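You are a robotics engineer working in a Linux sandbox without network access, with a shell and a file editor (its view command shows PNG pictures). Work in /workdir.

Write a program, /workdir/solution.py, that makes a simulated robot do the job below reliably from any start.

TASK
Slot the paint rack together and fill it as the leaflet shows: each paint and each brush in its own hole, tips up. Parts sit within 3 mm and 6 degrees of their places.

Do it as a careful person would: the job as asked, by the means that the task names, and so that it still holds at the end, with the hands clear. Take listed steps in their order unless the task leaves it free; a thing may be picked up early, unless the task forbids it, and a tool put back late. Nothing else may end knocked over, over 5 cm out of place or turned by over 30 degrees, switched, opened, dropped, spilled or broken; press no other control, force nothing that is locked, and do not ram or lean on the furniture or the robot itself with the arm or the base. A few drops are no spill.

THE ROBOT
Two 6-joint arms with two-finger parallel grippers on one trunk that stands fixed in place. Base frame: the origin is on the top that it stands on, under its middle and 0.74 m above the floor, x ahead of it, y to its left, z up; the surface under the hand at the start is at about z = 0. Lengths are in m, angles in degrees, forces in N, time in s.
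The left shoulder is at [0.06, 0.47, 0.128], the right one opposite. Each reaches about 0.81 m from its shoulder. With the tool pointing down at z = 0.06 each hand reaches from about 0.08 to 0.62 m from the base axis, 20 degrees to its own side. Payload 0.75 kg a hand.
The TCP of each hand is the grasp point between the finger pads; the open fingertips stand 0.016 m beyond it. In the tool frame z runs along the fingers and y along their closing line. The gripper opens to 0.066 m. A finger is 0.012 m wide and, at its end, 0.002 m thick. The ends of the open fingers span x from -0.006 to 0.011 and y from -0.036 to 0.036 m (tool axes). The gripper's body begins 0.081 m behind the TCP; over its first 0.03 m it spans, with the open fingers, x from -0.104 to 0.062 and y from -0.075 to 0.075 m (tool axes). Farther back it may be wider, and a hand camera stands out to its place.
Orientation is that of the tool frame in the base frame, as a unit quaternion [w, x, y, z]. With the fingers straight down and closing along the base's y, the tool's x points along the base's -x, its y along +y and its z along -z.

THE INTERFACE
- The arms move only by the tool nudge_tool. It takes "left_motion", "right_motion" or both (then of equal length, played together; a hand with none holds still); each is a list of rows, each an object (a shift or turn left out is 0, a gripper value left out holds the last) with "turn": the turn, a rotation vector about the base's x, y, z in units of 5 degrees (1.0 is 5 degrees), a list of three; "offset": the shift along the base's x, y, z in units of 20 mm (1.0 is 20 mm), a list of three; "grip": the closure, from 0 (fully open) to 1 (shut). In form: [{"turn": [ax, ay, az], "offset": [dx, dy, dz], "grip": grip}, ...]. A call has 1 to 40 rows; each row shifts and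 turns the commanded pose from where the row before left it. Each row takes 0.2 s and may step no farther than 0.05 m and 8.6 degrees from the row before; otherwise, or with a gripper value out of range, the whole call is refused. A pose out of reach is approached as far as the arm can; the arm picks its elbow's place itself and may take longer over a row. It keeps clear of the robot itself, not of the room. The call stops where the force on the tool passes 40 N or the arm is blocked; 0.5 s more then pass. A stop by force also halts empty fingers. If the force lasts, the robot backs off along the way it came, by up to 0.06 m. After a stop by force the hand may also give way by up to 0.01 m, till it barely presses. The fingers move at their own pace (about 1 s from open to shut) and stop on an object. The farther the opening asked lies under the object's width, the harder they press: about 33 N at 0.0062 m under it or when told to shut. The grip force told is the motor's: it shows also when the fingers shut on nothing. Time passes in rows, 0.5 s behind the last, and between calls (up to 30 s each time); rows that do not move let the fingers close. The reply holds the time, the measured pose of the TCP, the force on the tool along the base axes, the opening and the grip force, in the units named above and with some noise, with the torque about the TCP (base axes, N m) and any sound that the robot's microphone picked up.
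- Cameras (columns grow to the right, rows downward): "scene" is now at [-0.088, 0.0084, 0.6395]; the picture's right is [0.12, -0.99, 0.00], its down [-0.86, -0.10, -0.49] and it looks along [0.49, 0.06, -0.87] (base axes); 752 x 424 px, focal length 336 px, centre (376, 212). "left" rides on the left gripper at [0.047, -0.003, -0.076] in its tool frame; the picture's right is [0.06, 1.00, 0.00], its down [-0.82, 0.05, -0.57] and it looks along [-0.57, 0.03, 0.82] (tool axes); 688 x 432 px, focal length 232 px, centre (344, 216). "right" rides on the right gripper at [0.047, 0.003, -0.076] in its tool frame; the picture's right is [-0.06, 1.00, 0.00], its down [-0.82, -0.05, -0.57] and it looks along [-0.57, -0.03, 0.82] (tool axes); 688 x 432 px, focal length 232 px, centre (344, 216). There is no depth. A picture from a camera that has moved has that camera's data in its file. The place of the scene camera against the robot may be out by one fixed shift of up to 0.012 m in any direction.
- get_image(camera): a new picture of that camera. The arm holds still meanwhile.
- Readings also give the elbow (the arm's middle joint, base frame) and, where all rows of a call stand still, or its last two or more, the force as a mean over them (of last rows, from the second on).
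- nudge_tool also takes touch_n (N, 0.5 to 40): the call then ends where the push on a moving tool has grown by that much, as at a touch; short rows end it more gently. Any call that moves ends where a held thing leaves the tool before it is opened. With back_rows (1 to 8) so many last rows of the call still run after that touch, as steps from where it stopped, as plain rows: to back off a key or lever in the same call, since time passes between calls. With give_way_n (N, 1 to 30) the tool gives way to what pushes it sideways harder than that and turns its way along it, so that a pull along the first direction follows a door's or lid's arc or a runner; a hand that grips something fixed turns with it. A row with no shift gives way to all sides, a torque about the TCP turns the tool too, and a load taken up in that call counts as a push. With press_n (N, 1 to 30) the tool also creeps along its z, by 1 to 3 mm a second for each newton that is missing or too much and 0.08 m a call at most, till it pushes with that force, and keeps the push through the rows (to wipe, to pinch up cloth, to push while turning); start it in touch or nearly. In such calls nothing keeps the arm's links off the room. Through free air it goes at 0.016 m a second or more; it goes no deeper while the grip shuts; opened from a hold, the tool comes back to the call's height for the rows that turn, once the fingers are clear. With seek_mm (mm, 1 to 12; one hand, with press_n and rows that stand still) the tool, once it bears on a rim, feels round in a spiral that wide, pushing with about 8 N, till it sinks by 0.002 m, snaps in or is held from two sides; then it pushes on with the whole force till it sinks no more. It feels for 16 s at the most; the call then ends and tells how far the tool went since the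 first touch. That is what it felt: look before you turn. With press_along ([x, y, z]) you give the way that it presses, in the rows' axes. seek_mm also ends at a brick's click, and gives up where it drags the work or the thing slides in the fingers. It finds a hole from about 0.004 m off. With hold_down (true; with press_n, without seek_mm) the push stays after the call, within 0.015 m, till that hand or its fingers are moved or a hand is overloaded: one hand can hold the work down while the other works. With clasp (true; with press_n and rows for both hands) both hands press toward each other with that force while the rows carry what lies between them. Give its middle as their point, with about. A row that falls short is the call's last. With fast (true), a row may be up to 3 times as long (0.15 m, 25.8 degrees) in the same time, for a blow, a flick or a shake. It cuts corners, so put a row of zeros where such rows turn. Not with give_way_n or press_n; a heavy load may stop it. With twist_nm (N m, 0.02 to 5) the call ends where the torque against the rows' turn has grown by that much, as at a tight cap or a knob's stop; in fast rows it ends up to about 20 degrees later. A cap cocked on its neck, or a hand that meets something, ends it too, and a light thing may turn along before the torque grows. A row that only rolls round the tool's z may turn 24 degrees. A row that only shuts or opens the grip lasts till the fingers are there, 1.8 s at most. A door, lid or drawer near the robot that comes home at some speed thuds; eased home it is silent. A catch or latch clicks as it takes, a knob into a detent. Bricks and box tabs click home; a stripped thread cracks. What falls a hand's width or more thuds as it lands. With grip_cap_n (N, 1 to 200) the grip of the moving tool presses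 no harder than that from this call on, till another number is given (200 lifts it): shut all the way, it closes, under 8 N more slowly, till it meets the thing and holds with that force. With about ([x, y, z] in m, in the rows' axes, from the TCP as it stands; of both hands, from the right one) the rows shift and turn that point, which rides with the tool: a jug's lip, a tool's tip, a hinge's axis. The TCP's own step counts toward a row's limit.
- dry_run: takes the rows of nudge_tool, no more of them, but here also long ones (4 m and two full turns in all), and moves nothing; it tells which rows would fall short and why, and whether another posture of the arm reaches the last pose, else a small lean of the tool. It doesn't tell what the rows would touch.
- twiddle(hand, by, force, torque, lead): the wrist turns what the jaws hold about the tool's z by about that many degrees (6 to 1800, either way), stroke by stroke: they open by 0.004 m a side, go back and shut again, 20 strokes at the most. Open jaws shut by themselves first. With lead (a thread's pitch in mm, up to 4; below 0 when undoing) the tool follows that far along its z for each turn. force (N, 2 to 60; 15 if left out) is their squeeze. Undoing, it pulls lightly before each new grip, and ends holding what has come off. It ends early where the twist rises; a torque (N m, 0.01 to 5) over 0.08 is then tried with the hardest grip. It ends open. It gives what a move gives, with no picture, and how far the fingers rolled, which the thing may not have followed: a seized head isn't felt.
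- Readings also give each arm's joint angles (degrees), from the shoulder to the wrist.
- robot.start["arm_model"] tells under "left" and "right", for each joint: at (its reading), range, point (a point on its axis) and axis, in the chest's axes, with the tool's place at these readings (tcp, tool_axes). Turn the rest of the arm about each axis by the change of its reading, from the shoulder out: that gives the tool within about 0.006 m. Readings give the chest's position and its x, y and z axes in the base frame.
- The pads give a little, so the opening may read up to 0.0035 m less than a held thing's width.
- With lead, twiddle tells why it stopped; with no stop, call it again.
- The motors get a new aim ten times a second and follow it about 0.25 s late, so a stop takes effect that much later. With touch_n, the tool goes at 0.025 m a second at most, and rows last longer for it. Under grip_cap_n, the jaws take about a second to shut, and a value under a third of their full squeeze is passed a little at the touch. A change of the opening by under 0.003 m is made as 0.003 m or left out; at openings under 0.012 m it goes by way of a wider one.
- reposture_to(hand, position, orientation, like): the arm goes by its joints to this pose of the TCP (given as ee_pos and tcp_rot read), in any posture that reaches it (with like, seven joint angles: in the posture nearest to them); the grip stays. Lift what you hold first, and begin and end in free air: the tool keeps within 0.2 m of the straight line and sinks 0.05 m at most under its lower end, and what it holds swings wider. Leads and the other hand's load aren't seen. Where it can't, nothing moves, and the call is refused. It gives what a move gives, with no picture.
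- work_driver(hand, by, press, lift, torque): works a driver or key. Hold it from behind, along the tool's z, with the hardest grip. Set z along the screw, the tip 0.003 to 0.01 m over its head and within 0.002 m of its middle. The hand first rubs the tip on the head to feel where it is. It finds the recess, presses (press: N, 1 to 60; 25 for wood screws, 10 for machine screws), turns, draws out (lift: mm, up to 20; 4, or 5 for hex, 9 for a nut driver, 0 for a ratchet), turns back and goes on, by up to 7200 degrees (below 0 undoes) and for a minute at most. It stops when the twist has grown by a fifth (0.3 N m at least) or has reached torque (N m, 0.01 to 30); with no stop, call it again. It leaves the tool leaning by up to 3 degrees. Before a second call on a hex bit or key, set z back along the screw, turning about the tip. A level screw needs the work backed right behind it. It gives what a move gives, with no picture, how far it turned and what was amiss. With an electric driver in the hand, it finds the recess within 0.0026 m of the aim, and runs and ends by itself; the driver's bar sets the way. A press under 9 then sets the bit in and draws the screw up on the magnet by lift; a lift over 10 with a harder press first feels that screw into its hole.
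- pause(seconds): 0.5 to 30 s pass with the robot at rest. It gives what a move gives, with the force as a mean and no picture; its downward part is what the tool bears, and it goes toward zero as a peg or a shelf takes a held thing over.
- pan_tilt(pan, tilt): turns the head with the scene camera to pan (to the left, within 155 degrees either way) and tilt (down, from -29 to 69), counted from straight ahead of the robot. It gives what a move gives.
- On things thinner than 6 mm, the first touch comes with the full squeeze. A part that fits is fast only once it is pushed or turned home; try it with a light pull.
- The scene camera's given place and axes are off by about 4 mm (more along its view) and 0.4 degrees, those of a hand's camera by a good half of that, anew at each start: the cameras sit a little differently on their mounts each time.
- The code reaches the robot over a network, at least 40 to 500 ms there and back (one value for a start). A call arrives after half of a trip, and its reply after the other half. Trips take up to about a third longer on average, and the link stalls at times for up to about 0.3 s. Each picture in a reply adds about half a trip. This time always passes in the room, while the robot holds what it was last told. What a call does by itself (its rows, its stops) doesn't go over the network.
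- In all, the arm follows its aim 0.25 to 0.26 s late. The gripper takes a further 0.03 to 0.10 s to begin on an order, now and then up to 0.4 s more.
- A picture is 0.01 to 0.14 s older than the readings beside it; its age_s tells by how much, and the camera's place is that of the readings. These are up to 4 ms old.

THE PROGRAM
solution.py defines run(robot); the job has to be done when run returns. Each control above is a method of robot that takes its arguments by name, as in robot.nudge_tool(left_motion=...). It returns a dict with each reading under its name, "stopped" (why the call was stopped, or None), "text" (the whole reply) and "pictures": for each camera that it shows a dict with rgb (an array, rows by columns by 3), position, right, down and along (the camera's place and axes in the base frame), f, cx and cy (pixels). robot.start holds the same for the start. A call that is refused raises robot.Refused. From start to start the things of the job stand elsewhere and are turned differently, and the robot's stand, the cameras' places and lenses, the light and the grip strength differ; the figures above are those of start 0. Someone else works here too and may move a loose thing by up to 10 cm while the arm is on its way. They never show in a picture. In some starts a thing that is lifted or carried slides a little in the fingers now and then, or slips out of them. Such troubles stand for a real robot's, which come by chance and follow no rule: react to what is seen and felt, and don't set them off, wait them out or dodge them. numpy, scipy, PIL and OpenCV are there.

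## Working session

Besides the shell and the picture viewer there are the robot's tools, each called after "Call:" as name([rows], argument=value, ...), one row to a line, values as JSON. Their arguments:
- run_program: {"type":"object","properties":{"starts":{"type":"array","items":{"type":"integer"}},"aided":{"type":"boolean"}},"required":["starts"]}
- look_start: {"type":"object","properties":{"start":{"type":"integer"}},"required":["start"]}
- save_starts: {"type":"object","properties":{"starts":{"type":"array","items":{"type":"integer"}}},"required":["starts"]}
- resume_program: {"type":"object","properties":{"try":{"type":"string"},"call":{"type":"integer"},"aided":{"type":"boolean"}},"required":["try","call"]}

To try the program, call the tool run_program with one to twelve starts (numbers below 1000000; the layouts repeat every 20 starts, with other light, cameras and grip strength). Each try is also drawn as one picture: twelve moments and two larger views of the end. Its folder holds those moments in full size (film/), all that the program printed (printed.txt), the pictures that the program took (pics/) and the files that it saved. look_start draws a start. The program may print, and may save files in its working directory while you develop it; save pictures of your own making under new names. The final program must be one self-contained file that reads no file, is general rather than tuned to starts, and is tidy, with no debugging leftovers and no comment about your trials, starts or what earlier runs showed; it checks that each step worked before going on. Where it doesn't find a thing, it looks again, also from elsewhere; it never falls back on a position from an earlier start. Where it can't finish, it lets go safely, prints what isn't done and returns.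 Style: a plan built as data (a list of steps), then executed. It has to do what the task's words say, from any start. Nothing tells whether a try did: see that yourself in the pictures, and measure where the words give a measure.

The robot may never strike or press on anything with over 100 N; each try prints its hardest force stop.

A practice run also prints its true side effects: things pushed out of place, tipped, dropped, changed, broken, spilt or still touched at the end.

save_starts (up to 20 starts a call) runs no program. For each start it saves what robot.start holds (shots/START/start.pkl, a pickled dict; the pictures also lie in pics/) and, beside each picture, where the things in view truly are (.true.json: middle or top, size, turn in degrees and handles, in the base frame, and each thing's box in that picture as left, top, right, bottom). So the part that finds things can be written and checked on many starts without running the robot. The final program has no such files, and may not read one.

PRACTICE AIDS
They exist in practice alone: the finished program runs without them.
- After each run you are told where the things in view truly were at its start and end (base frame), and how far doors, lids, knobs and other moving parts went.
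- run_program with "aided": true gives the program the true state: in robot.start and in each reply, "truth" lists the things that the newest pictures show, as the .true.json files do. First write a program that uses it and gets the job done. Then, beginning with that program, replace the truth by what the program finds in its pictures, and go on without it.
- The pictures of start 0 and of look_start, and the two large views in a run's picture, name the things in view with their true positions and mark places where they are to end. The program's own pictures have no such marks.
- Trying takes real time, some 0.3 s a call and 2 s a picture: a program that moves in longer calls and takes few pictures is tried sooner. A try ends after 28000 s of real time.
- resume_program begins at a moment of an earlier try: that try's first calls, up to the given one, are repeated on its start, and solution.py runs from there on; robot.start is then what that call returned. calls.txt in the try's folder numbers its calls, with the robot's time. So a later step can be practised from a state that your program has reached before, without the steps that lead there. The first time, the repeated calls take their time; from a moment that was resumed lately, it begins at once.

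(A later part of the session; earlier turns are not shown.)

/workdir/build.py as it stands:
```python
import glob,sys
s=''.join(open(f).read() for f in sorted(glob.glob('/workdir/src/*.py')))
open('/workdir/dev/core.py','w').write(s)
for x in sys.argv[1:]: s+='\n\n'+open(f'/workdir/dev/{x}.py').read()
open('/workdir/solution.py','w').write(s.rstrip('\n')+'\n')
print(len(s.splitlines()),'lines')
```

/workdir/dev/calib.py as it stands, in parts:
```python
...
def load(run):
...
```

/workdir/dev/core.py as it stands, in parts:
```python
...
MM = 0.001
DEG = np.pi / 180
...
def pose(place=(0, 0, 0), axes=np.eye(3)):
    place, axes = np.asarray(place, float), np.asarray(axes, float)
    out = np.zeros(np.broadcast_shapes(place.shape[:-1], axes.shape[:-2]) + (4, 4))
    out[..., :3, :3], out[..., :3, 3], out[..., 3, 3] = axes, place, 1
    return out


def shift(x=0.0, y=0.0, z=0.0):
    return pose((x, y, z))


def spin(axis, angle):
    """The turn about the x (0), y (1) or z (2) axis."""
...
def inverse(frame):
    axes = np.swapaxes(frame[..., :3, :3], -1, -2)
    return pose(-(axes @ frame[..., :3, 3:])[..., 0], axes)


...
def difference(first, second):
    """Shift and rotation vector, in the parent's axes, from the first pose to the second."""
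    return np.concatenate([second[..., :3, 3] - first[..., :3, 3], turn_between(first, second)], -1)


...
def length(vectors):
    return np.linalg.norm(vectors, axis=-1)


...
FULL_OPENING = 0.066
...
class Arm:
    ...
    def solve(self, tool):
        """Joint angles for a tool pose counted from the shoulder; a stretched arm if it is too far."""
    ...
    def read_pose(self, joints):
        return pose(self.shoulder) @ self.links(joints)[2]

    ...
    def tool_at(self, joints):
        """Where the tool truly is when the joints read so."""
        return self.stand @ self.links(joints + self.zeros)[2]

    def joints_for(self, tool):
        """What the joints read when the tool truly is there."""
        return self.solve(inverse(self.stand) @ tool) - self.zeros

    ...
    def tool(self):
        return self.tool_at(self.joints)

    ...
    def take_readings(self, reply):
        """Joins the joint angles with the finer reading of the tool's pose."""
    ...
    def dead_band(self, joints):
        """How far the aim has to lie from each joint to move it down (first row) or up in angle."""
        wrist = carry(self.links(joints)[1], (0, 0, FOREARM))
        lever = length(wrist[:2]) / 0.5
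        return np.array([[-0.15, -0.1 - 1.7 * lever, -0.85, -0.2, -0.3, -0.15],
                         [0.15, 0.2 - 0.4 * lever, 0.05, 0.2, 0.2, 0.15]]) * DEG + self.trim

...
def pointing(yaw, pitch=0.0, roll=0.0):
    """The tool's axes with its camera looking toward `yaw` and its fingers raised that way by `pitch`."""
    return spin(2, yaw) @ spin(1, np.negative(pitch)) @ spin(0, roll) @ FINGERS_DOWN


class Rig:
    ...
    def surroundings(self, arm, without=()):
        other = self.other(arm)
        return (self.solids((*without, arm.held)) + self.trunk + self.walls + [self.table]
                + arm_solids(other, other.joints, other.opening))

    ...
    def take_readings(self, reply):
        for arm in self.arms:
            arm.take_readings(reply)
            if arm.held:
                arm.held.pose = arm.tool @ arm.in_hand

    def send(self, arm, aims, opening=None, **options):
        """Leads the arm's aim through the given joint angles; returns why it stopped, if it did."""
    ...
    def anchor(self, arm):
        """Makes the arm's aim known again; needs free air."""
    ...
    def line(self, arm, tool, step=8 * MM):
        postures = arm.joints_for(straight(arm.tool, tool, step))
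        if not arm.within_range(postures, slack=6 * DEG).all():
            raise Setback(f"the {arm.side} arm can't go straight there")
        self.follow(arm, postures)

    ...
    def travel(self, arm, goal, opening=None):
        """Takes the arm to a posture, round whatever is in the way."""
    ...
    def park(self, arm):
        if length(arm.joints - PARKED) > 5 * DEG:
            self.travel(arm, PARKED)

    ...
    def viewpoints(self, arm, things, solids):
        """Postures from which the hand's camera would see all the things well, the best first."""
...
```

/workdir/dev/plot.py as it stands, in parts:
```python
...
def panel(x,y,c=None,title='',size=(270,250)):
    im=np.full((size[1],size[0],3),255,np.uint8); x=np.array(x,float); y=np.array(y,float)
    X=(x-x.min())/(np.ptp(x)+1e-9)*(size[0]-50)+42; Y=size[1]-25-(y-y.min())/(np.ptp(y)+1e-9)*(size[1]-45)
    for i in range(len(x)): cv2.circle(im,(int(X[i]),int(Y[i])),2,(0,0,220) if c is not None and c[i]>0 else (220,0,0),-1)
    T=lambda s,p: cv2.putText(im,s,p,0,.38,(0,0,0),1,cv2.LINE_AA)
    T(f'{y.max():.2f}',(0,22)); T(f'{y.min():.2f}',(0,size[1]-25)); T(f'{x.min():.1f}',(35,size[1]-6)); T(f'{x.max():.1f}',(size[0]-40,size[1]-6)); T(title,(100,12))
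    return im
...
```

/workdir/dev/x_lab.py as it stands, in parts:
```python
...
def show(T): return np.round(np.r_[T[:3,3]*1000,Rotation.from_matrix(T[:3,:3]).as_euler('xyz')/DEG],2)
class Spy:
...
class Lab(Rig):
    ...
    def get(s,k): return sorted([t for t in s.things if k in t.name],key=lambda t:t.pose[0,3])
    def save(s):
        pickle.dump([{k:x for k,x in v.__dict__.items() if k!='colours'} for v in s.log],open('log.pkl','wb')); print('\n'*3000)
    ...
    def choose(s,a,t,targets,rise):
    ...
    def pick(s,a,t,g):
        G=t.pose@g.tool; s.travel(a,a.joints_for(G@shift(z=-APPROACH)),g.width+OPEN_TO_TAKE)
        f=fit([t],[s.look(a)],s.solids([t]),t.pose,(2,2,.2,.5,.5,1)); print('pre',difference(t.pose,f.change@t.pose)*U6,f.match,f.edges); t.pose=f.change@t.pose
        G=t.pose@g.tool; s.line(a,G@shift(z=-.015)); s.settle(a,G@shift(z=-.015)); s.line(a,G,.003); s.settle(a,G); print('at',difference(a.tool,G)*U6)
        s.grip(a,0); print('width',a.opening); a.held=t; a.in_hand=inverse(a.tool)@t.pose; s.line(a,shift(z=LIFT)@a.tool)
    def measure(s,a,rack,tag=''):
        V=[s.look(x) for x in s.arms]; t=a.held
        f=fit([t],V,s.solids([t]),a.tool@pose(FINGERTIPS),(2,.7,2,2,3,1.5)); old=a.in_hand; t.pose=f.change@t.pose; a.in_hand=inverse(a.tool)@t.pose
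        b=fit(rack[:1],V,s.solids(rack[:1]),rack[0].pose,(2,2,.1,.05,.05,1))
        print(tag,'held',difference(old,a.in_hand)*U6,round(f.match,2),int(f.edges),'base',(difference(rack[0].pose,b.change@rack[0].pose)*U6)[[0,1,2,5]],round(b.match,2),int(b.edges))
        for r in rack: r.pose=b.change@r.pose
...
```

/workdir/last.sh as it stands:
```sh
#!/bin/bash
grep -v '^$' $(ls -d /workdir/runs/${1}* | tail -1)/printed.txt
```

Call:
run_program(starts=[7], aided=true)

```text
start 7: the program ran to its end; ended at 520 s after 402 calls; force stops 0; side effects: none; picture: runs/012_start7/film.png
truly, at the start (base frame, m): slotted rack base middle [0.354, -0.009, 0.011], turned -86.0 degrees; riser block middle [0.21, -0.264, 0.015], turned -94.0 degrees; stepped side panel middle [0.35, 0.212, 0.046], turned -180.0 degrees; stepped side panel middle [0.308, 0.212, 0.046], turned -180.0 degrees; notched back panel middle [0.392, 0.212, 0.055], turned -90.0 degrees; upper hole plate middle [0.385, -0.259, 0.017], turned -94.0 degrees; lower hole plate middle [0.058, -0.208, 0.003], turned 76.0 degrees; black paint dropper middle [0.238, 0.122, 0.04], turned 150.0 degrees; grey paint dropper middle [0.289, 0.319, 0.04], turned 62.0 degrees; white paint dropper middle [0.223, -0.052, 0.04], turned -33.0 degrees; yellow paint dropper middle [0.235, 0.354, 0.04], turned -8.0 degrees; brown paint dropper middle [0.225, -0.124, 0.04], turned 128.0 degrees; green paint dropper middle [0.23, 0.183, 0.04], turned -15.0 degrees; short orange brush middle [0.516, -0.354, 0.074], turned -99.0 degrees; short teal brush middle [0.524, -0.303, 0.074], turned -99.0 degrees; slotted parts holder middle [0.35, 0.212, 0.013], turned -90.0 degrees
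truly, at the end (base frame, m): slotted rack base middle [0.354, -0.009, 0.011], turned -86.0 degrees; riser block middle [0.21, -0.264, 0.015], turned -94.0 degrees; stepped side panel middle [0.35, 0.212, 0.046], turned -180.0 degrees; stepped side panel middle [0.308, 0.212, 0.046], turned -180.0 degrees; notched back panel middle [0.392, 0.212, 0.055], turned -90.0 degrees; upper hole plate middle [0.385, -0.259, 0.017], turned -94.0 degrees; lower hole plate middle [0.058, -0.208, 0.003], turned 76.0 degrees; black paint dropper middle [0.238, 0.122, 0.04], turned 150.0 degrees; grey paint dropper middle [0.289, 0.319, 0.04], turned 62.0 degrees; white paint dropper middle [0.223, -0.052, 0.04], turned -33.0 degrees; yellow paint dropper middle [0.235, 0.354, 0.04], turned -8.0 degrees; brown paint dropper middle [0.225, -0.124, 0.04], turned 128.0 degrees; green paint dropper middle [0.23, 0.183, 0.04], turned -15.0 degrees; short orange brush middle [0.516, -0.354, 0.074], turned -99.0 degrees; short teal brush middle [0.524, -0.303, 0.074], turned -99.0 degrees; slotted parts holder middle [0.35, 0.212, 0.013], turned -90.0 degrees
```

```bash
cd /workdir && ./last.sh | cut -c1-200; cat dev/plot.py
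```

```text
1 0 [ 0.02 -0.35 -0.08  0.21  0.08  0.15]
1 0.5 [ 0.01 -0.34 -0.17  0.11  0.09  0.15]
1 1 [ 0.02 -0.39 -0.18  0.11  0.09  0.15]
1 2 [ 0.03 -0.4  -0.29  0.11  0.11  0.16]
1 4 [ 0.02 -0.47 -0.34  0.1   0.11  0.15]
1 8 [ 0.01 -0.55 -0.44  0.11  0.13  0.15]
-1 0 [-0.23 -1.77 -0.55 -0.14  0.08 -0.35]
-1 0.5 [-0.23 -1.75 -0.55 -0.11  0.08 -0.36]
-1 1 [-0.19 -1.69 -0.59 -0.13  0.14 -0.34]
-1 2 [-0.19 -1.62 -0.62 -0.12  0.18 -0.34]
-1 4 [-0.13 -1.47 -0.66 -0.11  0.18 -0.33]
-1 8 [-0.14 -1.32 -0.68 -0.1   0.24 -0.36]
import numpy as np,cv2
def panel(x,y,c=None,title='',size=(270,250)):
    im=np.full((size[1],size[0],3),255,np.uint8); x=np.array(x,float); y=np.array(y,float)
    X=(x-x.min())/(np.ptp(x)+1e-9)*(size[0]-50)+42; Y=size[1]-25-(y-y.min())/(np.ptp(y)+1e-9)*(size[1]-45)
    for i in range(len(x)): cv2.circle(im,(int(X[i]),int(Y[i])),2,(0,0,220) if c is not None and c[i]>0 else (220,0,0),-1)
    T=lambda s,p: cv2.putText(im,s,p,0,.38,(0,0,0),1,cv2.LINE_AA)
    T(f'{y.max():.2f}',(0,22)); T(f'{y.min():.2f}',(0,size[1]-25)); T(f'{x.min():.1f}',(35,size[1]-6)); T(f'{x.max():.1f}',(size[0]-40,size[1]-6)); T(title,(100,12))
    return im
def save(rows,f='/workdir/v/a.png'): cv2.imwrite(f,np.vstack([np.hstack(r) for r in rows]))
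```

```bash
cd /workdir && cat > t1.py <<'E'
from dev.vt import *
from dev.plot import *
np.set_printoptions(precision=2)
D,mid,half=pickle.load(open('runs/012_start7/srv.pkl','rb')); print(mid/DEG,half/DEG)
rows=[]
for tag in('pulse','step'):
    E=[d for d in D if d[0]==tag]; A=np.array([d[2][0]-d[1]-mid for d in E])/DEG; M=np.array([d[3]-d[1] for d in E])/DEG
    rows.append([panel(A[:,j],M[:,j],np.abs(A[:,j])>.01,tag+str(j),(230,220)) for j in range(6)])
    print(tag,[np.round(np.percentile(np.abs(M[np.abs(A[:,j])<.01,j]),[50,80,95]),3) for j in range(6)])
E=[d for d in D if d[0] in('c','pulse')]
rows.append([panel([d[4] for d in E],[(d[3]-d[1])[j]/DEG*(abs((d[2][0]-d[1]-mid)[j])<1e-5) for d in E],None,'idle'+str(j),(230,220)) for j in range(6)])
save(rows)
E
python3 t1.py
```

```text
[ 0.   -0.96 -0.4   0.   -0.05  0.  ] [0.15 0.77 0.45 0.2  0.25 0.15]
pulse [array([0.01, 0.02, 0.05]), array([0.01, 0.02, 0.04]), array([0.02, 0.06, 0.16]), array([0.01, 0.04, 0.1 ]), array([0.08, 0.19, 0.29]), array([0.01, 0.09, 0.15])]
step [array([0.01, 0.03, 0.06]), array([0.01, 0.02, 0.03]), array([0.01, 0.05, 0.12]), array([0.01, 0.03, 0.11]), array([0.05, 0.13, 0.25]), array([0.01, 0.08, 0.16])]
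```

View /workdir/v/a.png

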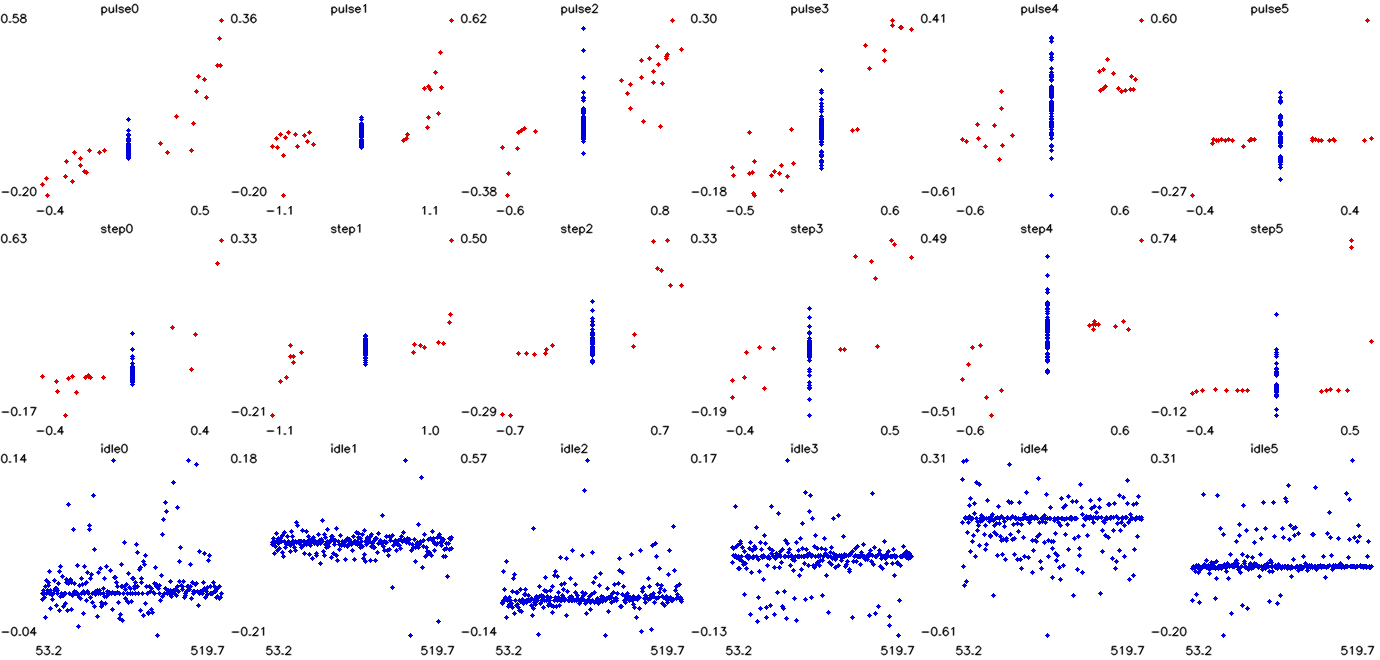

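```bash
cd /workdir && cat > dev/x_srv.py <<'E'
def run(robot):
    s=Lab(Spy(robot)); s.log=[]; L,R=s.arms; s.anchor(L); s.anchor(R); s.park(R); rng=np.random.default_rng(1)
    q0=L.joints_for(shift(.34,.08,.1)@pointing(0.)); s.travel(L,q0); D=[]
    def do(tag,aims):
        q=L.joints; s.send(L,aims); D.append((tag,q,np.array(aims),L.joints,s.robot.last['time']))
    mid=L.dead_band(q0).mean(0); half=np.diff(L.dead_band(q0),axis=0)[0]/2
    for k in range(360):
        if k%20==0: s.travel(L,q0); do('c',[L.joints+mid])
        K=np.eye(6)[1]*(.3 if k<180 else .6)*DEG
        j=k%6; a=np.zeros(6); a[j]=rng.choice([-1,1])*(half[j]*rng.uniform(.6,1.1)+rng.uniform(0,.35+.3*(j==1))*DEG); c=L.joints+mid
        e=c+np.sign(a)*np.maximum(np.abs(a)-half,0)
        if j==1: do('pulse' if k<180 else 'step',[c+a,c+a,c+a,e])
        else: do('pulse' if k<180 else 'step',[c-K,c+a+K,c+a-K,c+a+K,e-K,e])
    pickle.dump((D,mid,half),open('srv.pkl','wb')); print('\n'*3000)
E
python3 build.py x_lab x_srv
cat > t1.py <<'E'
from dev.vt import *
from dev.plot import *
import glob
np.set_printoptions(precision=2)
D,mid,half=pickle.load(open(sorted(glob.glob('runs/*/srv.pkl'))[-1],'rb')); print(mid/DEG,half/DEG)
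rows=[]
for tag in('pulse','step'):
    E=[d for d in D if d[0]==tag]; A=np.array([d[2][1:3].mean(0)-d[1]-mid for d in E])/DEG; M=np.array([d[3]-d[1] for d in E])/DEG
    rows.append([panel(A[:,j],M[:,j],np.abs(A[:,j])>.01,tag+str(j),(230,220)) for j in range(6)])
    print(tag,[np.round(np.percentile(np.abs(M[np.abs(A[:,j])<.01,j]),[50,80,95]),3) for j in range(6)])
save(rows)
E
```

```text
1069 lines
```

Call:
run_program(starts=[7], aided=true)

```text
start 7: the program ran to its end; ended at 731 s after 400 calls; force stops 0; side effects: none; picture: runs/013_start7/film.png
truly, at the start (base frame, m): slotted rack base middle [0.354, -0.009, 0.011], turned -86.0 degrees; riser block middle [0.21, -0.264, 0.015], turned -94.0 degrees; stepped side panel middle [0.35, 0.212, 0.046], turned -180.0 degrees; stepped side panel middle [0.308, 0.212, 0.046], turned -180.0 degrees; notched back panel middle [0.392, 0.212, 0.055], turned -90.0 degrees; upper hole plate middle [0.385, -0.259, 0.017], turned -94.0 degrees; lower hole plate middle [0.058, -0.208, 0.003], turned 76.0 degrees; black paint dropper middle [0.238, 0.122, 0.04], turned 150.0 degrees; grey paint dropper middle [0.289, 0.319, 0.04], turned 62.0 degrees; white paint dropper middle [0.223, -0.052, 0.04], turned -33.0 degrees; yellow paint dropper middle [0.235, 0.354, 0.04], turned -8.0 degrees; brown paint dropper middle [0.225, -0.124, 0.04], turned 128.0 degrees; green paint dropper middle [0.23, 0.183, 0.04], turned -15.0 degrees; short orange brush middle [0.516, -0.354, 0.074], turned -99.0 degrees; short teal brush middle [0.524, -0.303, 0.074], turned -99.0 degrees; slotted parts holder middle [0.35, 0.212, 0.013], turned -90.0 degrees
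truly, at the end (base frame, m): slotted rack base middle [0.354, -0.009, 0.011], turned -86.0 degrees; riser block middle [0.21, -0.264, 0.015], turned -94.0 degrees; stepped side panel middle [0.35, 0.212, 0.046], turned -180.0 degrees; stepped side panel middle [0.308, 0.212, 0.046], turned -180.0 degrees; notched back panel middle [0.392, 0.212, 0.055], turned -90.0 degrees; upper hole plate middle [0.385, -0.259, 0.017], turned -94.0 degrees; lower hole plate middle [0.058, -0.208, 0.003], turned 76.0 degrees; black paint dropper middle [0.238, 0.122, 0.04], turned 150.0 degrees; grey paint dropper middle [0.289, 0.319, 0.04], turned 62.0 degrees; white paint dropper middle [0.223, -0.052, 0.04], turned -33.0 degrees; yellow paint dropper middle [0.235, 0.354, 0.04], turned -8.0 degrees; brown paint dropper middle [0.225, -0.124, 0.04], turned 128.0 degrees; green paint dropper middle [0.23, 0.183, 0.04], turned -15.0 degrees; short orange brush middle [0.516, -0.354, 0.074], turned -99.0 degrees; short teal brush middle [0.524, -0.303, 0.074], turned -99.0 degrees; slotted parts holder middle [0.35, 0.212, 0.013], turned -90.0 degrees
```

```bash
cd /workdir && python3 t1.py
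```

```text
[ 0.   -0.96 -0.4   0.   -0.05  0.  ] [0.15 0.77 0.45 0.2  0.25 0.15]
pulse [array([0.02, 0.09, 0.17]), array([0.03, 0.05, 0.07]), array([0.25, 0.41, 0.58]), array([0.03, 0.12, 0.19]), array([0.21, 0.4 , 0.51]), array([0.05, 0.2 , 0.3 ])]
step [array([0.1 , 0.16, 0.22]), array([0.04, 0.06, 0.08]), array([0.31, 0.48, 0.57]), array([0.08, 0.13, 0.2 ]), array([0.17, 0.29, 0.39]), array([0.19, 0.29, 0.37])]
```

View /workdir/v/a.png

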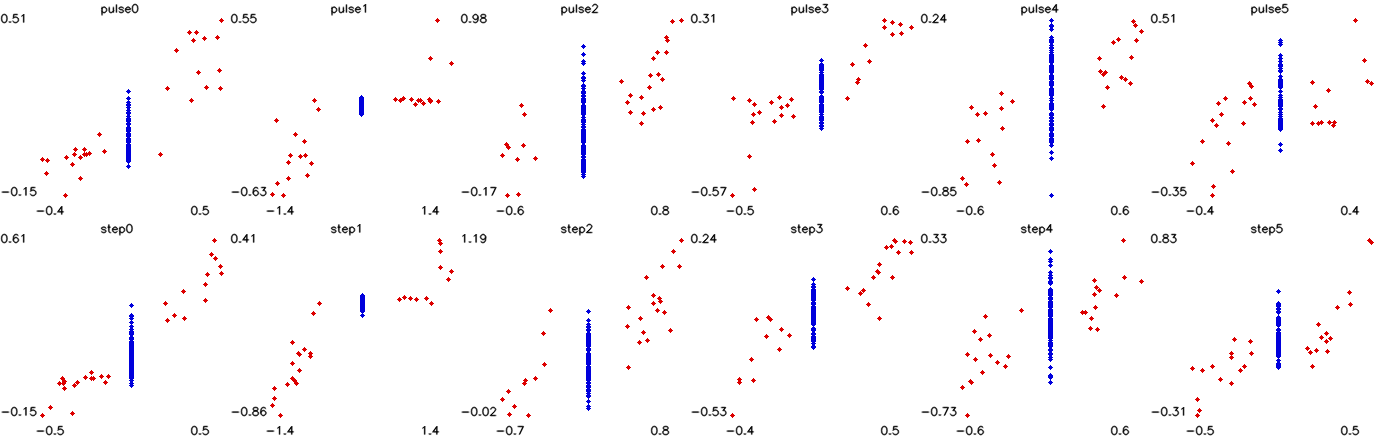

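```bash
cd /workdir && cat > dev/x_srv.py <<'E'
def run(robot):
    s=Lab(Spy(robot)); s.log=[]; L,R=s.arms; s.anchor(L); s.anchor(R); s.park(R); rng=np.random.default_rng(1)
    q0=L.joints_for(shift(.34,.08,.06)@pointing(0.)); s.travel(L,q0); D=[]
    def rep(aim):
        place = L.read_pose(aim); turn = np.roll(Rotation.from_matrix(place[:3, :3]).as_quat(), 1)
        s.take_readings(s.robot.reposture_to(hand='left', position=place[:3, 3].tolist(), orientation=turn.tolist(),like=np.insert(aim / DEG, 2, 0).tolist())); L.aim=aim
    def do(tag,aims):
        q=L.joints
        for a in aims: rep(a)
        D.append((tag,q,np.array([aims[0]]*3),L.joints,s.robot.last['time']))
    mid=L.dead_band(q0).mean(0); half=np.diff(L.dead_band(q0),axis=0)[0]/2; t0=time.time()
    for k in range(240):
        if k%40==0: s.travel(L,q0); do('c',[L.joints+mid])
        j=k%6; a=np.zeros(6); a[j]=rng.choice([-1,1])*(half[j]*rng.uniform(.6,1.1)+rng.uniform(0,.35+.3*(j==1))*DEG); c=L.joints+mid
        if k>=170: a=rng.choice([-1,1],6)*(half*rng.uniform(.6,1.1,6)+rng.uniform(0,.35,6)*DEG)
        do('pulse' if k<170 else 'step',[c+a]); rep(L.joints+mid)
    print(time.time()-t0,np.diff([d[4] for d in D])[:9],s.robot.last['text'][-200:])
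    pickle.dump((D,mid,half),open('srv.pkl','wb')); print('\n'*3000)
E
python3 build.py x_lab x_srv; sed -i 's/    print(tag,\[/    if tag=="pulse": print(tag,[/' t1.py
```

```text
1073 lines
```

Call:
run_program(starts=[7], aided=true)

```text
start 7: the program ran to its end; ended at 479 s after 496 calls; force stops 0; side effects: none; picture: runs/014_start7/film.png
truly, at the start (base frame, m): slotted rack base middle [0.354, -0.009, 0.011], turned -86.0 degrees; riser block middle [0.21, -0.264, 0.015], turned -94.0 degrees; stepped side panel middle [0.35, 0.212, 0.046], turned -180.0 degrees; stepped side panel middle [0.308, 0.212, 0.046], turned -180.0 degrees; notched back panel middle [0.392, 0.212, 0.055], turned -90.0 degrees; upper hole plate middle [0.385, -0.259, 0.017], turned -94.0 degrees; lower hole plate middle [0.058, -0.208, 0.003], turned 76.0 degrees; black paint dropper middle [0.238, 0.122, 0.04], turned 150.0 degrees; grey paint dropper middle [0.289, 0.319, 0.04], turned 62.0 degrees; white paint dropper middle [0.223, -0.052, 0.04], turned -33.0 degrees; yellow paint dropper middle [0.235, 0.354, 0.04], turned -8.0 degrees; brown paint dropper middle [0.225, -0.124, 0.04], turned 128.0 degrees; green paint dropper middle [0.23, 0.183, 0.04], turned -15.0 degrees; short orange brush middle [0.516, -0.354, 0.074], turned -99.0 degrees; short teal brush middle [0.524, -0.303, 0.074], turned -99.0 degrees; slotted parts holder middle [0.35, 0.212, 0.013], turned -90.0 degrees
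truly, at the end (base frame, m): slotted rack base middle [0.354, -0.009, 0.011], turned -86.0 degrees; riser block middle [0.21, -0.264, 0.015], turned -94.0 degrees; stepped side panel middle [0.35, 0.212, 0.046], turned -180.0 degrees; stepped side panel middle [0.308, 0.212, 0.046], turned -180.0 degrees; notched back panel middle [0.392, 0.212, 0.055], turned -90.0 degrees; upper hole plate middle [0.385, -0.259, 0.017], turned -94.0 degrees; lower hole plate middle [0.058, -0.208, 0.003], turned 76.0 degrees; black paint dropper middle [0.238, 0.122, 0.04], turned 150.0 degrees; grey paint dropper middle [0.289, 0.319, 0.04], turned 62.0 degrees; white paint dropper middle [0.223, -0.052, 0.04], turned -33.0 degrees; yellow paint dropper middle [0.235, 0.354, 0.04], turned -8.0 degrees; brown paint dropper middle [0.225, -0.124, 0.04], turned 128.0 degrees; green paint dropper middle [0.23, 0.183, 0.04], turned -15.0 degrees; short orange brush middle [0.516, -0.354, 0.074], turned -99.0 degrees; short teal brush middle [0.524, -0.303, 0.074], turned -99.0 degrees; slotted parts holder middle [0.35, 0.212, 0.013], turned -90.0 degrees
```

```bash
cd /workdir && ./last.sh | cut -c1-300; python3 t1.py
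```

```text
176.2706048488617 [0.9 2.  1.9 1.9 1.9 1.9 1.9 1.9 1.9] , 0.0, 85.3, -0.2, 100.4, 14.6]
right_elbow: [0.0639, -0.4689, 0.4339]
chest position: [0.0001, -0.0, 0.128]
chest axes: [[1.0, 0.0, 0.0], [0.0, 1.0, 0.0], [0.0, 0.0, 1.0]]
head pan, tilt: [1.8, 56.0]
[ 0.   -0.96 -0.4   0.   -0.05  0.  ] [0.15 0.77 0.45 0.2  0.25 0.15]
pulse [array([0.01, 0.01, 0.02]), array([0.01, 0.01, 0.03]), array([0.01, 0.03, 0.04]), array([0.01, 0.02, 0.09]), array([0.02, 0.11, 0.24]), array([0.01, 0.02, 0.12])]
```

View /workdir/v/a.png

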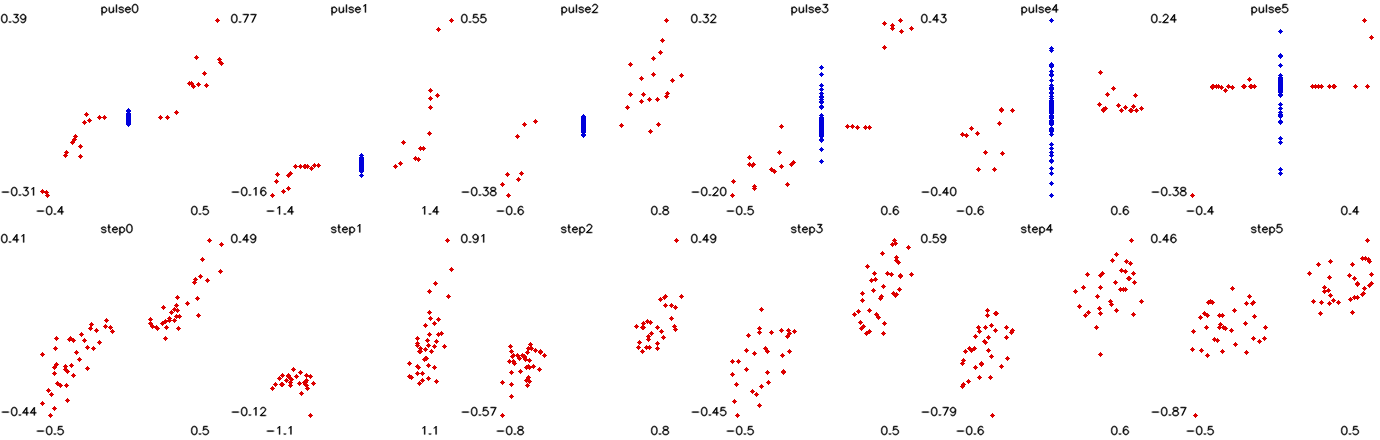

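```bash
cd /workdir
cat > dev/x_ins.py <<'E'
def steer(s,a,target,press=None):
    now=a.tool@a.in_hand; err=difference(now,target)
    J=difference(now,a.tool_at(a.joints+1e-4*np.eye(6))@a.in_hand).T/1e-4
    tol=np.array([.15*MM,.15*MM,1*MM if press is None else 1,.5*DEG,.5*DEG,.15*DEG])
    best=None
    for m in itertools.product((0,1),repeat=6):
        m=np.array(m)
        if press is not None: m[1]=1; err[2]=0; tol[2]=.05*MM
        A=J*m/tol[:,None]; d=np.linalg.solve(A.T@A+np.eye(6)/(1*DEG)**2,A.T@(err/tol))
        c=((A@d-err/tol)**2).sum()+(d**2).sum()/DEG**2+m@[1,3,1.5,2,3,1]
        if best is None or c<best[0]: best=c,d
    d=best[1]; lo,hi=a.dead_band(a.joints); mid,half=(lo+hi)/2,(hi-lo)/2; sg=np.sign(d)
    lead=mid+sg*(np.clip(sg*(a.aim-a.joints-mid)+.05*DEG,.8*half,half+.6*DEG)+.7*np.abs(d))
    if press is not None: lead[1]=hi[1]+press*DEG+d[1]
    s.send(a,[a.joints+lead])
def body(s,L,R):
    base=s.get('base')[0]; t=s.get('side')[0]; place=shift(-.086,0,.003)
    L.trim=np.array([[-.12,0,-.05,0,0,-.05],[-.08,0,-.1,0,.12,0]])*DEG
    g,Q=s.choose(L,t,[base.pose@place],.04); s.pick(L,t,g)
    s.travel(L,L.joints_for(shift(z=.035)@Q@inverse(L.in_hand)))
    s.travel(R,s.viewpoints(R,[t,base],s.surroundings(R,[t,base]))[0],FULL_OPENING)
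    s.measure(L,[base])
    err=lambda: show(inverse(base.pose@place)@t.pose)
    aim=lambda z,tilt=0: base.pose@place@shift(0,0,z*MM)@spin(0,tilt*DEG)
    for k,(tilt,press) in enumerate([(0,.15),(0,.45),(2.5,.15),(2.5,.45)]*4):
        s.line(L,aim(22,tilt)@inverse(L.in_hand)); s.measure(L,[base],'.'); s.line(L,aim(14,tilt)@inverse(L.in_hand),.003)
        for i in range(12):
            steer(s,L,aim(13.5,tilt)); e=err(); print('. free',e)
            if length(e[:2])<.4 and abs(e[5])<.3 and e[2]<16: break
        for j in range(30):
            steer(s,L,aim(9,tilt),press); e=err(); print('. cont',e,(L.aim-L.joints)/DEG)
            if j%8==7: s.measure(L,[base],'.')
            if e[2]<6.5: break
        print('RESULT',tilt,press,i+1,j+1,e)
E
python3 build.py x_lab x_ins
```

```text
1089 lines
```

Call:
run_program(starts=[7], aided=true)

```text
start 7: the program ran to its end; ended at 300 s after 254 calls; force stops 0; side effects: pr side1 is still touched; picture: runs/015_start7/film.png
truly, at the start (base frame, m): slotted rack base middle [0.354, -0.009, 0.011], turned -86.0 degrees; riser block middle [0.21, -0.264, 0.015], turned -94.0 degrees; stepped side panel middle [0.35, 0.212, 0.046], turned -180.0 degrees; stepped side panel middle [0.308, 0.212, 0.046], turned -180.0 degrees; notched back panel middle [0.392, 0.212, 0.055], turned -90.0 degrees; upper hole plate middle [0.385, -0.259, 0.017], turned -94.0 degrees; lower hole plate middle [0.058, -0.208, 0.003], turned 76.0 degrees; black paint dropper middle [0.238, 0.122, 0.04], turned 150.0 degrees; grey paint dropper middle [0.289, 0.319, 0.04], turned 62.0 degrees; white paint dropper middle [0.223, -0.052, 0.04], turned -33.0 degrees; yellow paint dropper middle [0.235, 0.354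, 0.04], turned -8.0 degrees; brown paint dropper middle [0.225, -0.124, 0.04], turned 128.0 degrees; green paint dropper middle [0.23, 0.183, 0.04], turned -15.0 degrees; short orange brush middle [0.516, -0.354, 0.074], turned -99.0 degrees; short teal brush middle [0.524, -0.303, 0.074], turned -99.0 degrees; slotted parts holder middle [0.35, 0.212, 0.013], turned -90.0 degrees
truly, at the end (base frame, m): slotted rack base middle [0.35, -0.004, 0.011], turned -85.0 degrees; riser block middle [0.21, -0.264, 0.015], turned -94.0 degrees; stepped side panel middle [0.35, 0.212, 0.046], turned -180.0 degrees; stepped side panel middle [0.341, 0.082, 0.049], turned -84.0 degrees; notched back panel middle [0.392, 0.212, 0.055], turned -90.0 degrees; upper hole plate middle [0.385, -0.259, 0.017], turned -94.0 degrees; lower hole plate middle [0.058, -0.208, 0.003], turned 76.0 degrees; black paint dropper middle [0.238, 0.122, 0.04], turned 150.0 degrees; grey paint dropper middle [0.289, 0.319, 0.04], turned 62.0 degrees; white paint dropper middle [0.223, -0.052, 0.04], turned -33.0 degrees; yellow paint dropper middle [0.235, 0.354, 0.04], turned -8.0 degrees; brown paint dropper middle [0.225, -0.124, 0.04], turned 128.0 degrees; green paint dropper middle [0.23, 0.183, 0.04], turned -15.0 degrees; short orange brush middle [0.516, -0.354, 0.074], turned -99.0 degrees; short teal brush middle [0.524, -0.303, 0.074], turned -99.0 degrees; slotted parts holder middle [0.35, 0.212, 0.013], turned -90.0 degrees
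```

```bash
cd /workdir && ./last.sh | grep RESULT; ./last.sh | tail -n +20 | head -64 | tr -s ' '
```

```text
RESULT 0 0.15 3 3 [ 0.69  0.27  5.68 -0.78  1.03  0.06]
RESULT 0 0.45 12 2 [-1.04 -0.73  5.07 -0.87  1.27  0.13]
RESULT 2.5 0.15 9 3 [-0.08 -0.19  5.59  2.01  0.96 -0.07]
RESULT 2.5 0.45 1 2 [-0.05  0.3   3.96  1.56  1.22 -0.05]
RESULT 0 0.15 9 3 [-0.02 -0.17  5.02 -0.65  1.15  0.04]
RESULT 0 0.45 1 2 [-0.44 -0.09  2.64 -0.68  1.04  0.  ]
RESULT 2.5 0.15 12 4 [-1.23 -0.61  3.92  1.34  1.48  0.09]
RESULT 2.5 0.45 12 3 [-0.06  1.03  3.81  1.45  1.47  0.11]
RESULT 0 0.15 12 3 [-0.59 -0.2   4.79 -1.2   1.58  0.08]
RESULT 0 0.45 5 2 [-1.32 -0.77  4.07 -1.26  0.69  0.04]
RESULT 2.5 0.15 1 3 [-0.38  0.37  6.48  2.14  0.77  0.06]
RESULT 2.5 0.45 2 2 [-0.62 -0.33  4.97  1.55  0.94 -0.08]
RESULT 0 0.15 12 3 [ 1.72  0.9   5.09 -0.61  0.75 -0.11]
RESULT 0 0.45 1 2 [-0.65  0.06  1.78 -0.91  1.12 -0.04]
RESULT 2.5 0.15 12 3 [-1.28  0.03  5.62  1.3   1.45 -0.04]
RESULT 2.5 0.45 2 1 [-0.97  0.3   6.03  1.75  0.54  0.12]
 held [ 0.62 -1.1 -0.7 -0.19 0.04 -0.1 ] 0.84 145 base [-0.08 -0.01 -0.06 0.02] 0.96 290
. held [ 0.3 -0.02 -0.3 -0.1 -0.05 0.04] 0.85 146 base [ 0.07 0.09 -0.05 0.01] 0.95 237
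. free [-2.72 -0.68 9.88 -0.44 0.69 -0. ]
. free [-0.35 -0.22 13.53 -0.34 0.4 -0.03]
. free [ 0.16 0.14 14.04 -0.27 0.31 -0.14]
. cont [-1.38 -0.56 10.12 -0.59 0.93 -0.17] [-0.11 -0.6 0. 0.08 -0.27 -0.03]
. cont [-0.26 -0.16 6.73 -0.83 1.27 -0.19] [ 0.03 -0.69 -0.3 -0.01 -0.31 0.24]
. cont [ 0.69 0.27 5.68 -0.78 1.03 0.06] [-0.07 -0.63 0.37 -0.1 -0.65 0.22]
RESULT 0 0.15 3 3 [ 0.69 0.27 5.68 -0.78 1.03 0.06]
. held [-0.16 -0.04 -0.14 0.02 -0.16 0.03] 0.81 135 base [-0.06 0.22 0.06 0.05] 0.96 221
. free [-0.96 0.44 14.88 -0.15 0.46 -0.08]
. free [-1.83 -0.03 12. -0.18 0.53 -0.08]
. free [ 0.89 0.19 14.48 -0.22 0.08 -0.03]
. free [ 0.58 1.41 14.67 -0.22 -0.06 -0.03]
. free [-0.29 0.9 13.83 -0.31 0.09 -0.03]
. free [-0.3 0.81 13.75 -0.32 0.1 -0.04]
. free [ 1.05 -1.09 13.78 -0.24 0.12 -0.34]
. free [-0.1 0.92 14.1 -0.25 0.13 -0.08]
. free [-0.21 0.95 13.99 -0.28 0.14 -0.06]
. free [-0.51 -0.61 13.82 -0.41 0.36 0.4 ]
. free [ 1.05 0.72 16.47 -0.23 0.11 0.35]
. free [ 1.12 2.03 16.65 -0.07 0.01 0.18]
. cont [-0.78 0.9 11.28 -0.46 0.65 0.06] [ 0.12 -0.54 0.5 0.03 -0.05 0.08]
. cont [-1.04 -0.73 5.07 -0.87 1.27 0.13] [ 0.13 -0.56 -0.34 -0. -0.05 -0.24]
RESULT 0 0.45 12 2 [-1.04 -0.73 5.07 -0.87 1.27 0.13]
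. held [-0.08 -0.18 -0.2 0.24 -0.09 -0.04] 0.84 132 base [-0.27 0.31 0.02 0.13] 0.98 221
. free [ 0.96 -0.21 15.09 2.72 -0.15 0.04]
. free [ 0.57 -0.56 14.6 2.65 -0.09 0.05]
. free [-0.25 0.47 14.42 2.62 -0.08 0.23]
. free [-0.21 0.64 15.16 2.68 -0.02 0.09]
. free [-0.52 0.39 12.82 2.55 0.24 0.08]
. free [ 0.99 -0.37 13.99 2.58 0.18 -0.1 ]
. free [ 1.21 0.47 14.57 2.59 0.05 -0.12]
. free [ 0.6 0.33 14.47 2.51 0.16 -0.06]
. free [-0.06 -0.02 14.04 2.46 0.26 -0.06]
. cont [-0.59 -0.56 11. 2.26 0.56 -0.07] [-0.12 -0.39 -0.48 -0.01 0.01 -0.03]
. cont [-0.17 -0.05 8.52 2.17 0.72 -0.06] [-0.23 -0.38 -0.69 0. 0.02 -0.02]
. cont [-0.08 -0.19 5.59 2.01 0.96 -0.07] [-0.12 -0.48 -0.32 0. 0. -0.03]
RESULT 2.5 0.15 9 3 [-0.08 -0.19 5.59 2.01 0.96 -0.07]
. held [-0.3 -0.01 -0.55 -0.06 -0.12 -0.02] 0.82 129 base [-1.09 1.55 -0.05 0.11] 0.98 217
. free [ 0.15 0.23 13.33 2.16 0.23 -0.05]
. cont [-0.52 0.06 9.91 1.89 0.7 -0.05] [-0.09 -0.33 0.17 0.02 -0.24 -0.02]
. cont [-0.05 0.3 3.96 1.56 1.22 -0.05] [ 0.06 -0.71 -0.34 -0.01 -0.12 -0.02]
RESULT 2.5 0.45 1 2 [-0.05 0.3 3.96 1.56 1.22 -0.05]
. held [ 0.26 0. 0.57 0.03 0.31 -0.04] 0.83 134 base [-0.22 0.05 -0. 0.02] 0.98 220
. free [-1.23 -1. 12.69 -0.28 0.65 -0. ]
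. free [ 1.07 0.68 16.56 -0.07 0.33 0.04]
. free [ 1.64 1.04 16.75 0.01 0.21 0.25]
. free [ 0.45 0.52 15.57 -0.09 0.42 0.01]
. free [-1.06 -0.61 14.27 -0.28 0.65 0.01]
. free [-0.59 -0.03 14.83 -0.17 0.64 -0.02]
. free [ 0.92 0.79 15.74 0.04 0.34 -0.03]
. free [ 1.08 0.56 14.78 0.06 0.33 -0.06]
. free [ 0.26 -0.03 13.89 -0.04 0.47 -0.06]
. cont [-1.01 -0.84 10.26 -0.33 0.88 -0.06] [-0.24 -0.43 0.2 -0.02 -0.01 -0.02]
. cont [-0.26 -0.09 7.86 -0.49 0.96 -0.06] [-0.23 -0.39 -0.64 -0.09 -0.02 0.07]
. cont [-0.02 -0.17 5.02 -0.65 1.15 0.04] [-0.1 -0.43 -0.72 -0.04 0.05 -0.13]
RESULT 0 0.15 9 3 [-0.02 -0.17 5.02 -0.65 1.15 0.04]
. held [ 0.4 0.09 -0.11 -0.06 0. -0.06] 0.8 135 base [-0.79 0.93 0.07 0.16] 0.96 222
. free [-0.3 -0.02 12.92 -0.17 0.15 0.04]
. cont [-0.86 -0.31 8.26 -0.43 0.59 0.03] [-0.1 -0.32 -0.76 0.02 0.01 -0.03]
. cont [-0.44 -0.09 2.64 -0.68 1.04 0. ] [ 0.04 -0.54 -0.54 0.03 -0.01 -0.03]
RESULT 0 0.45 1 2 [-0.44 -0.09 2.64 -0.68 1.04 0. ]
. held [-0.36 -0.07 0.16 0.15 -0.14 0.1 ] 0.83 146 base [-0.01 0.12 0.01 -0.06] 0.98 217
```

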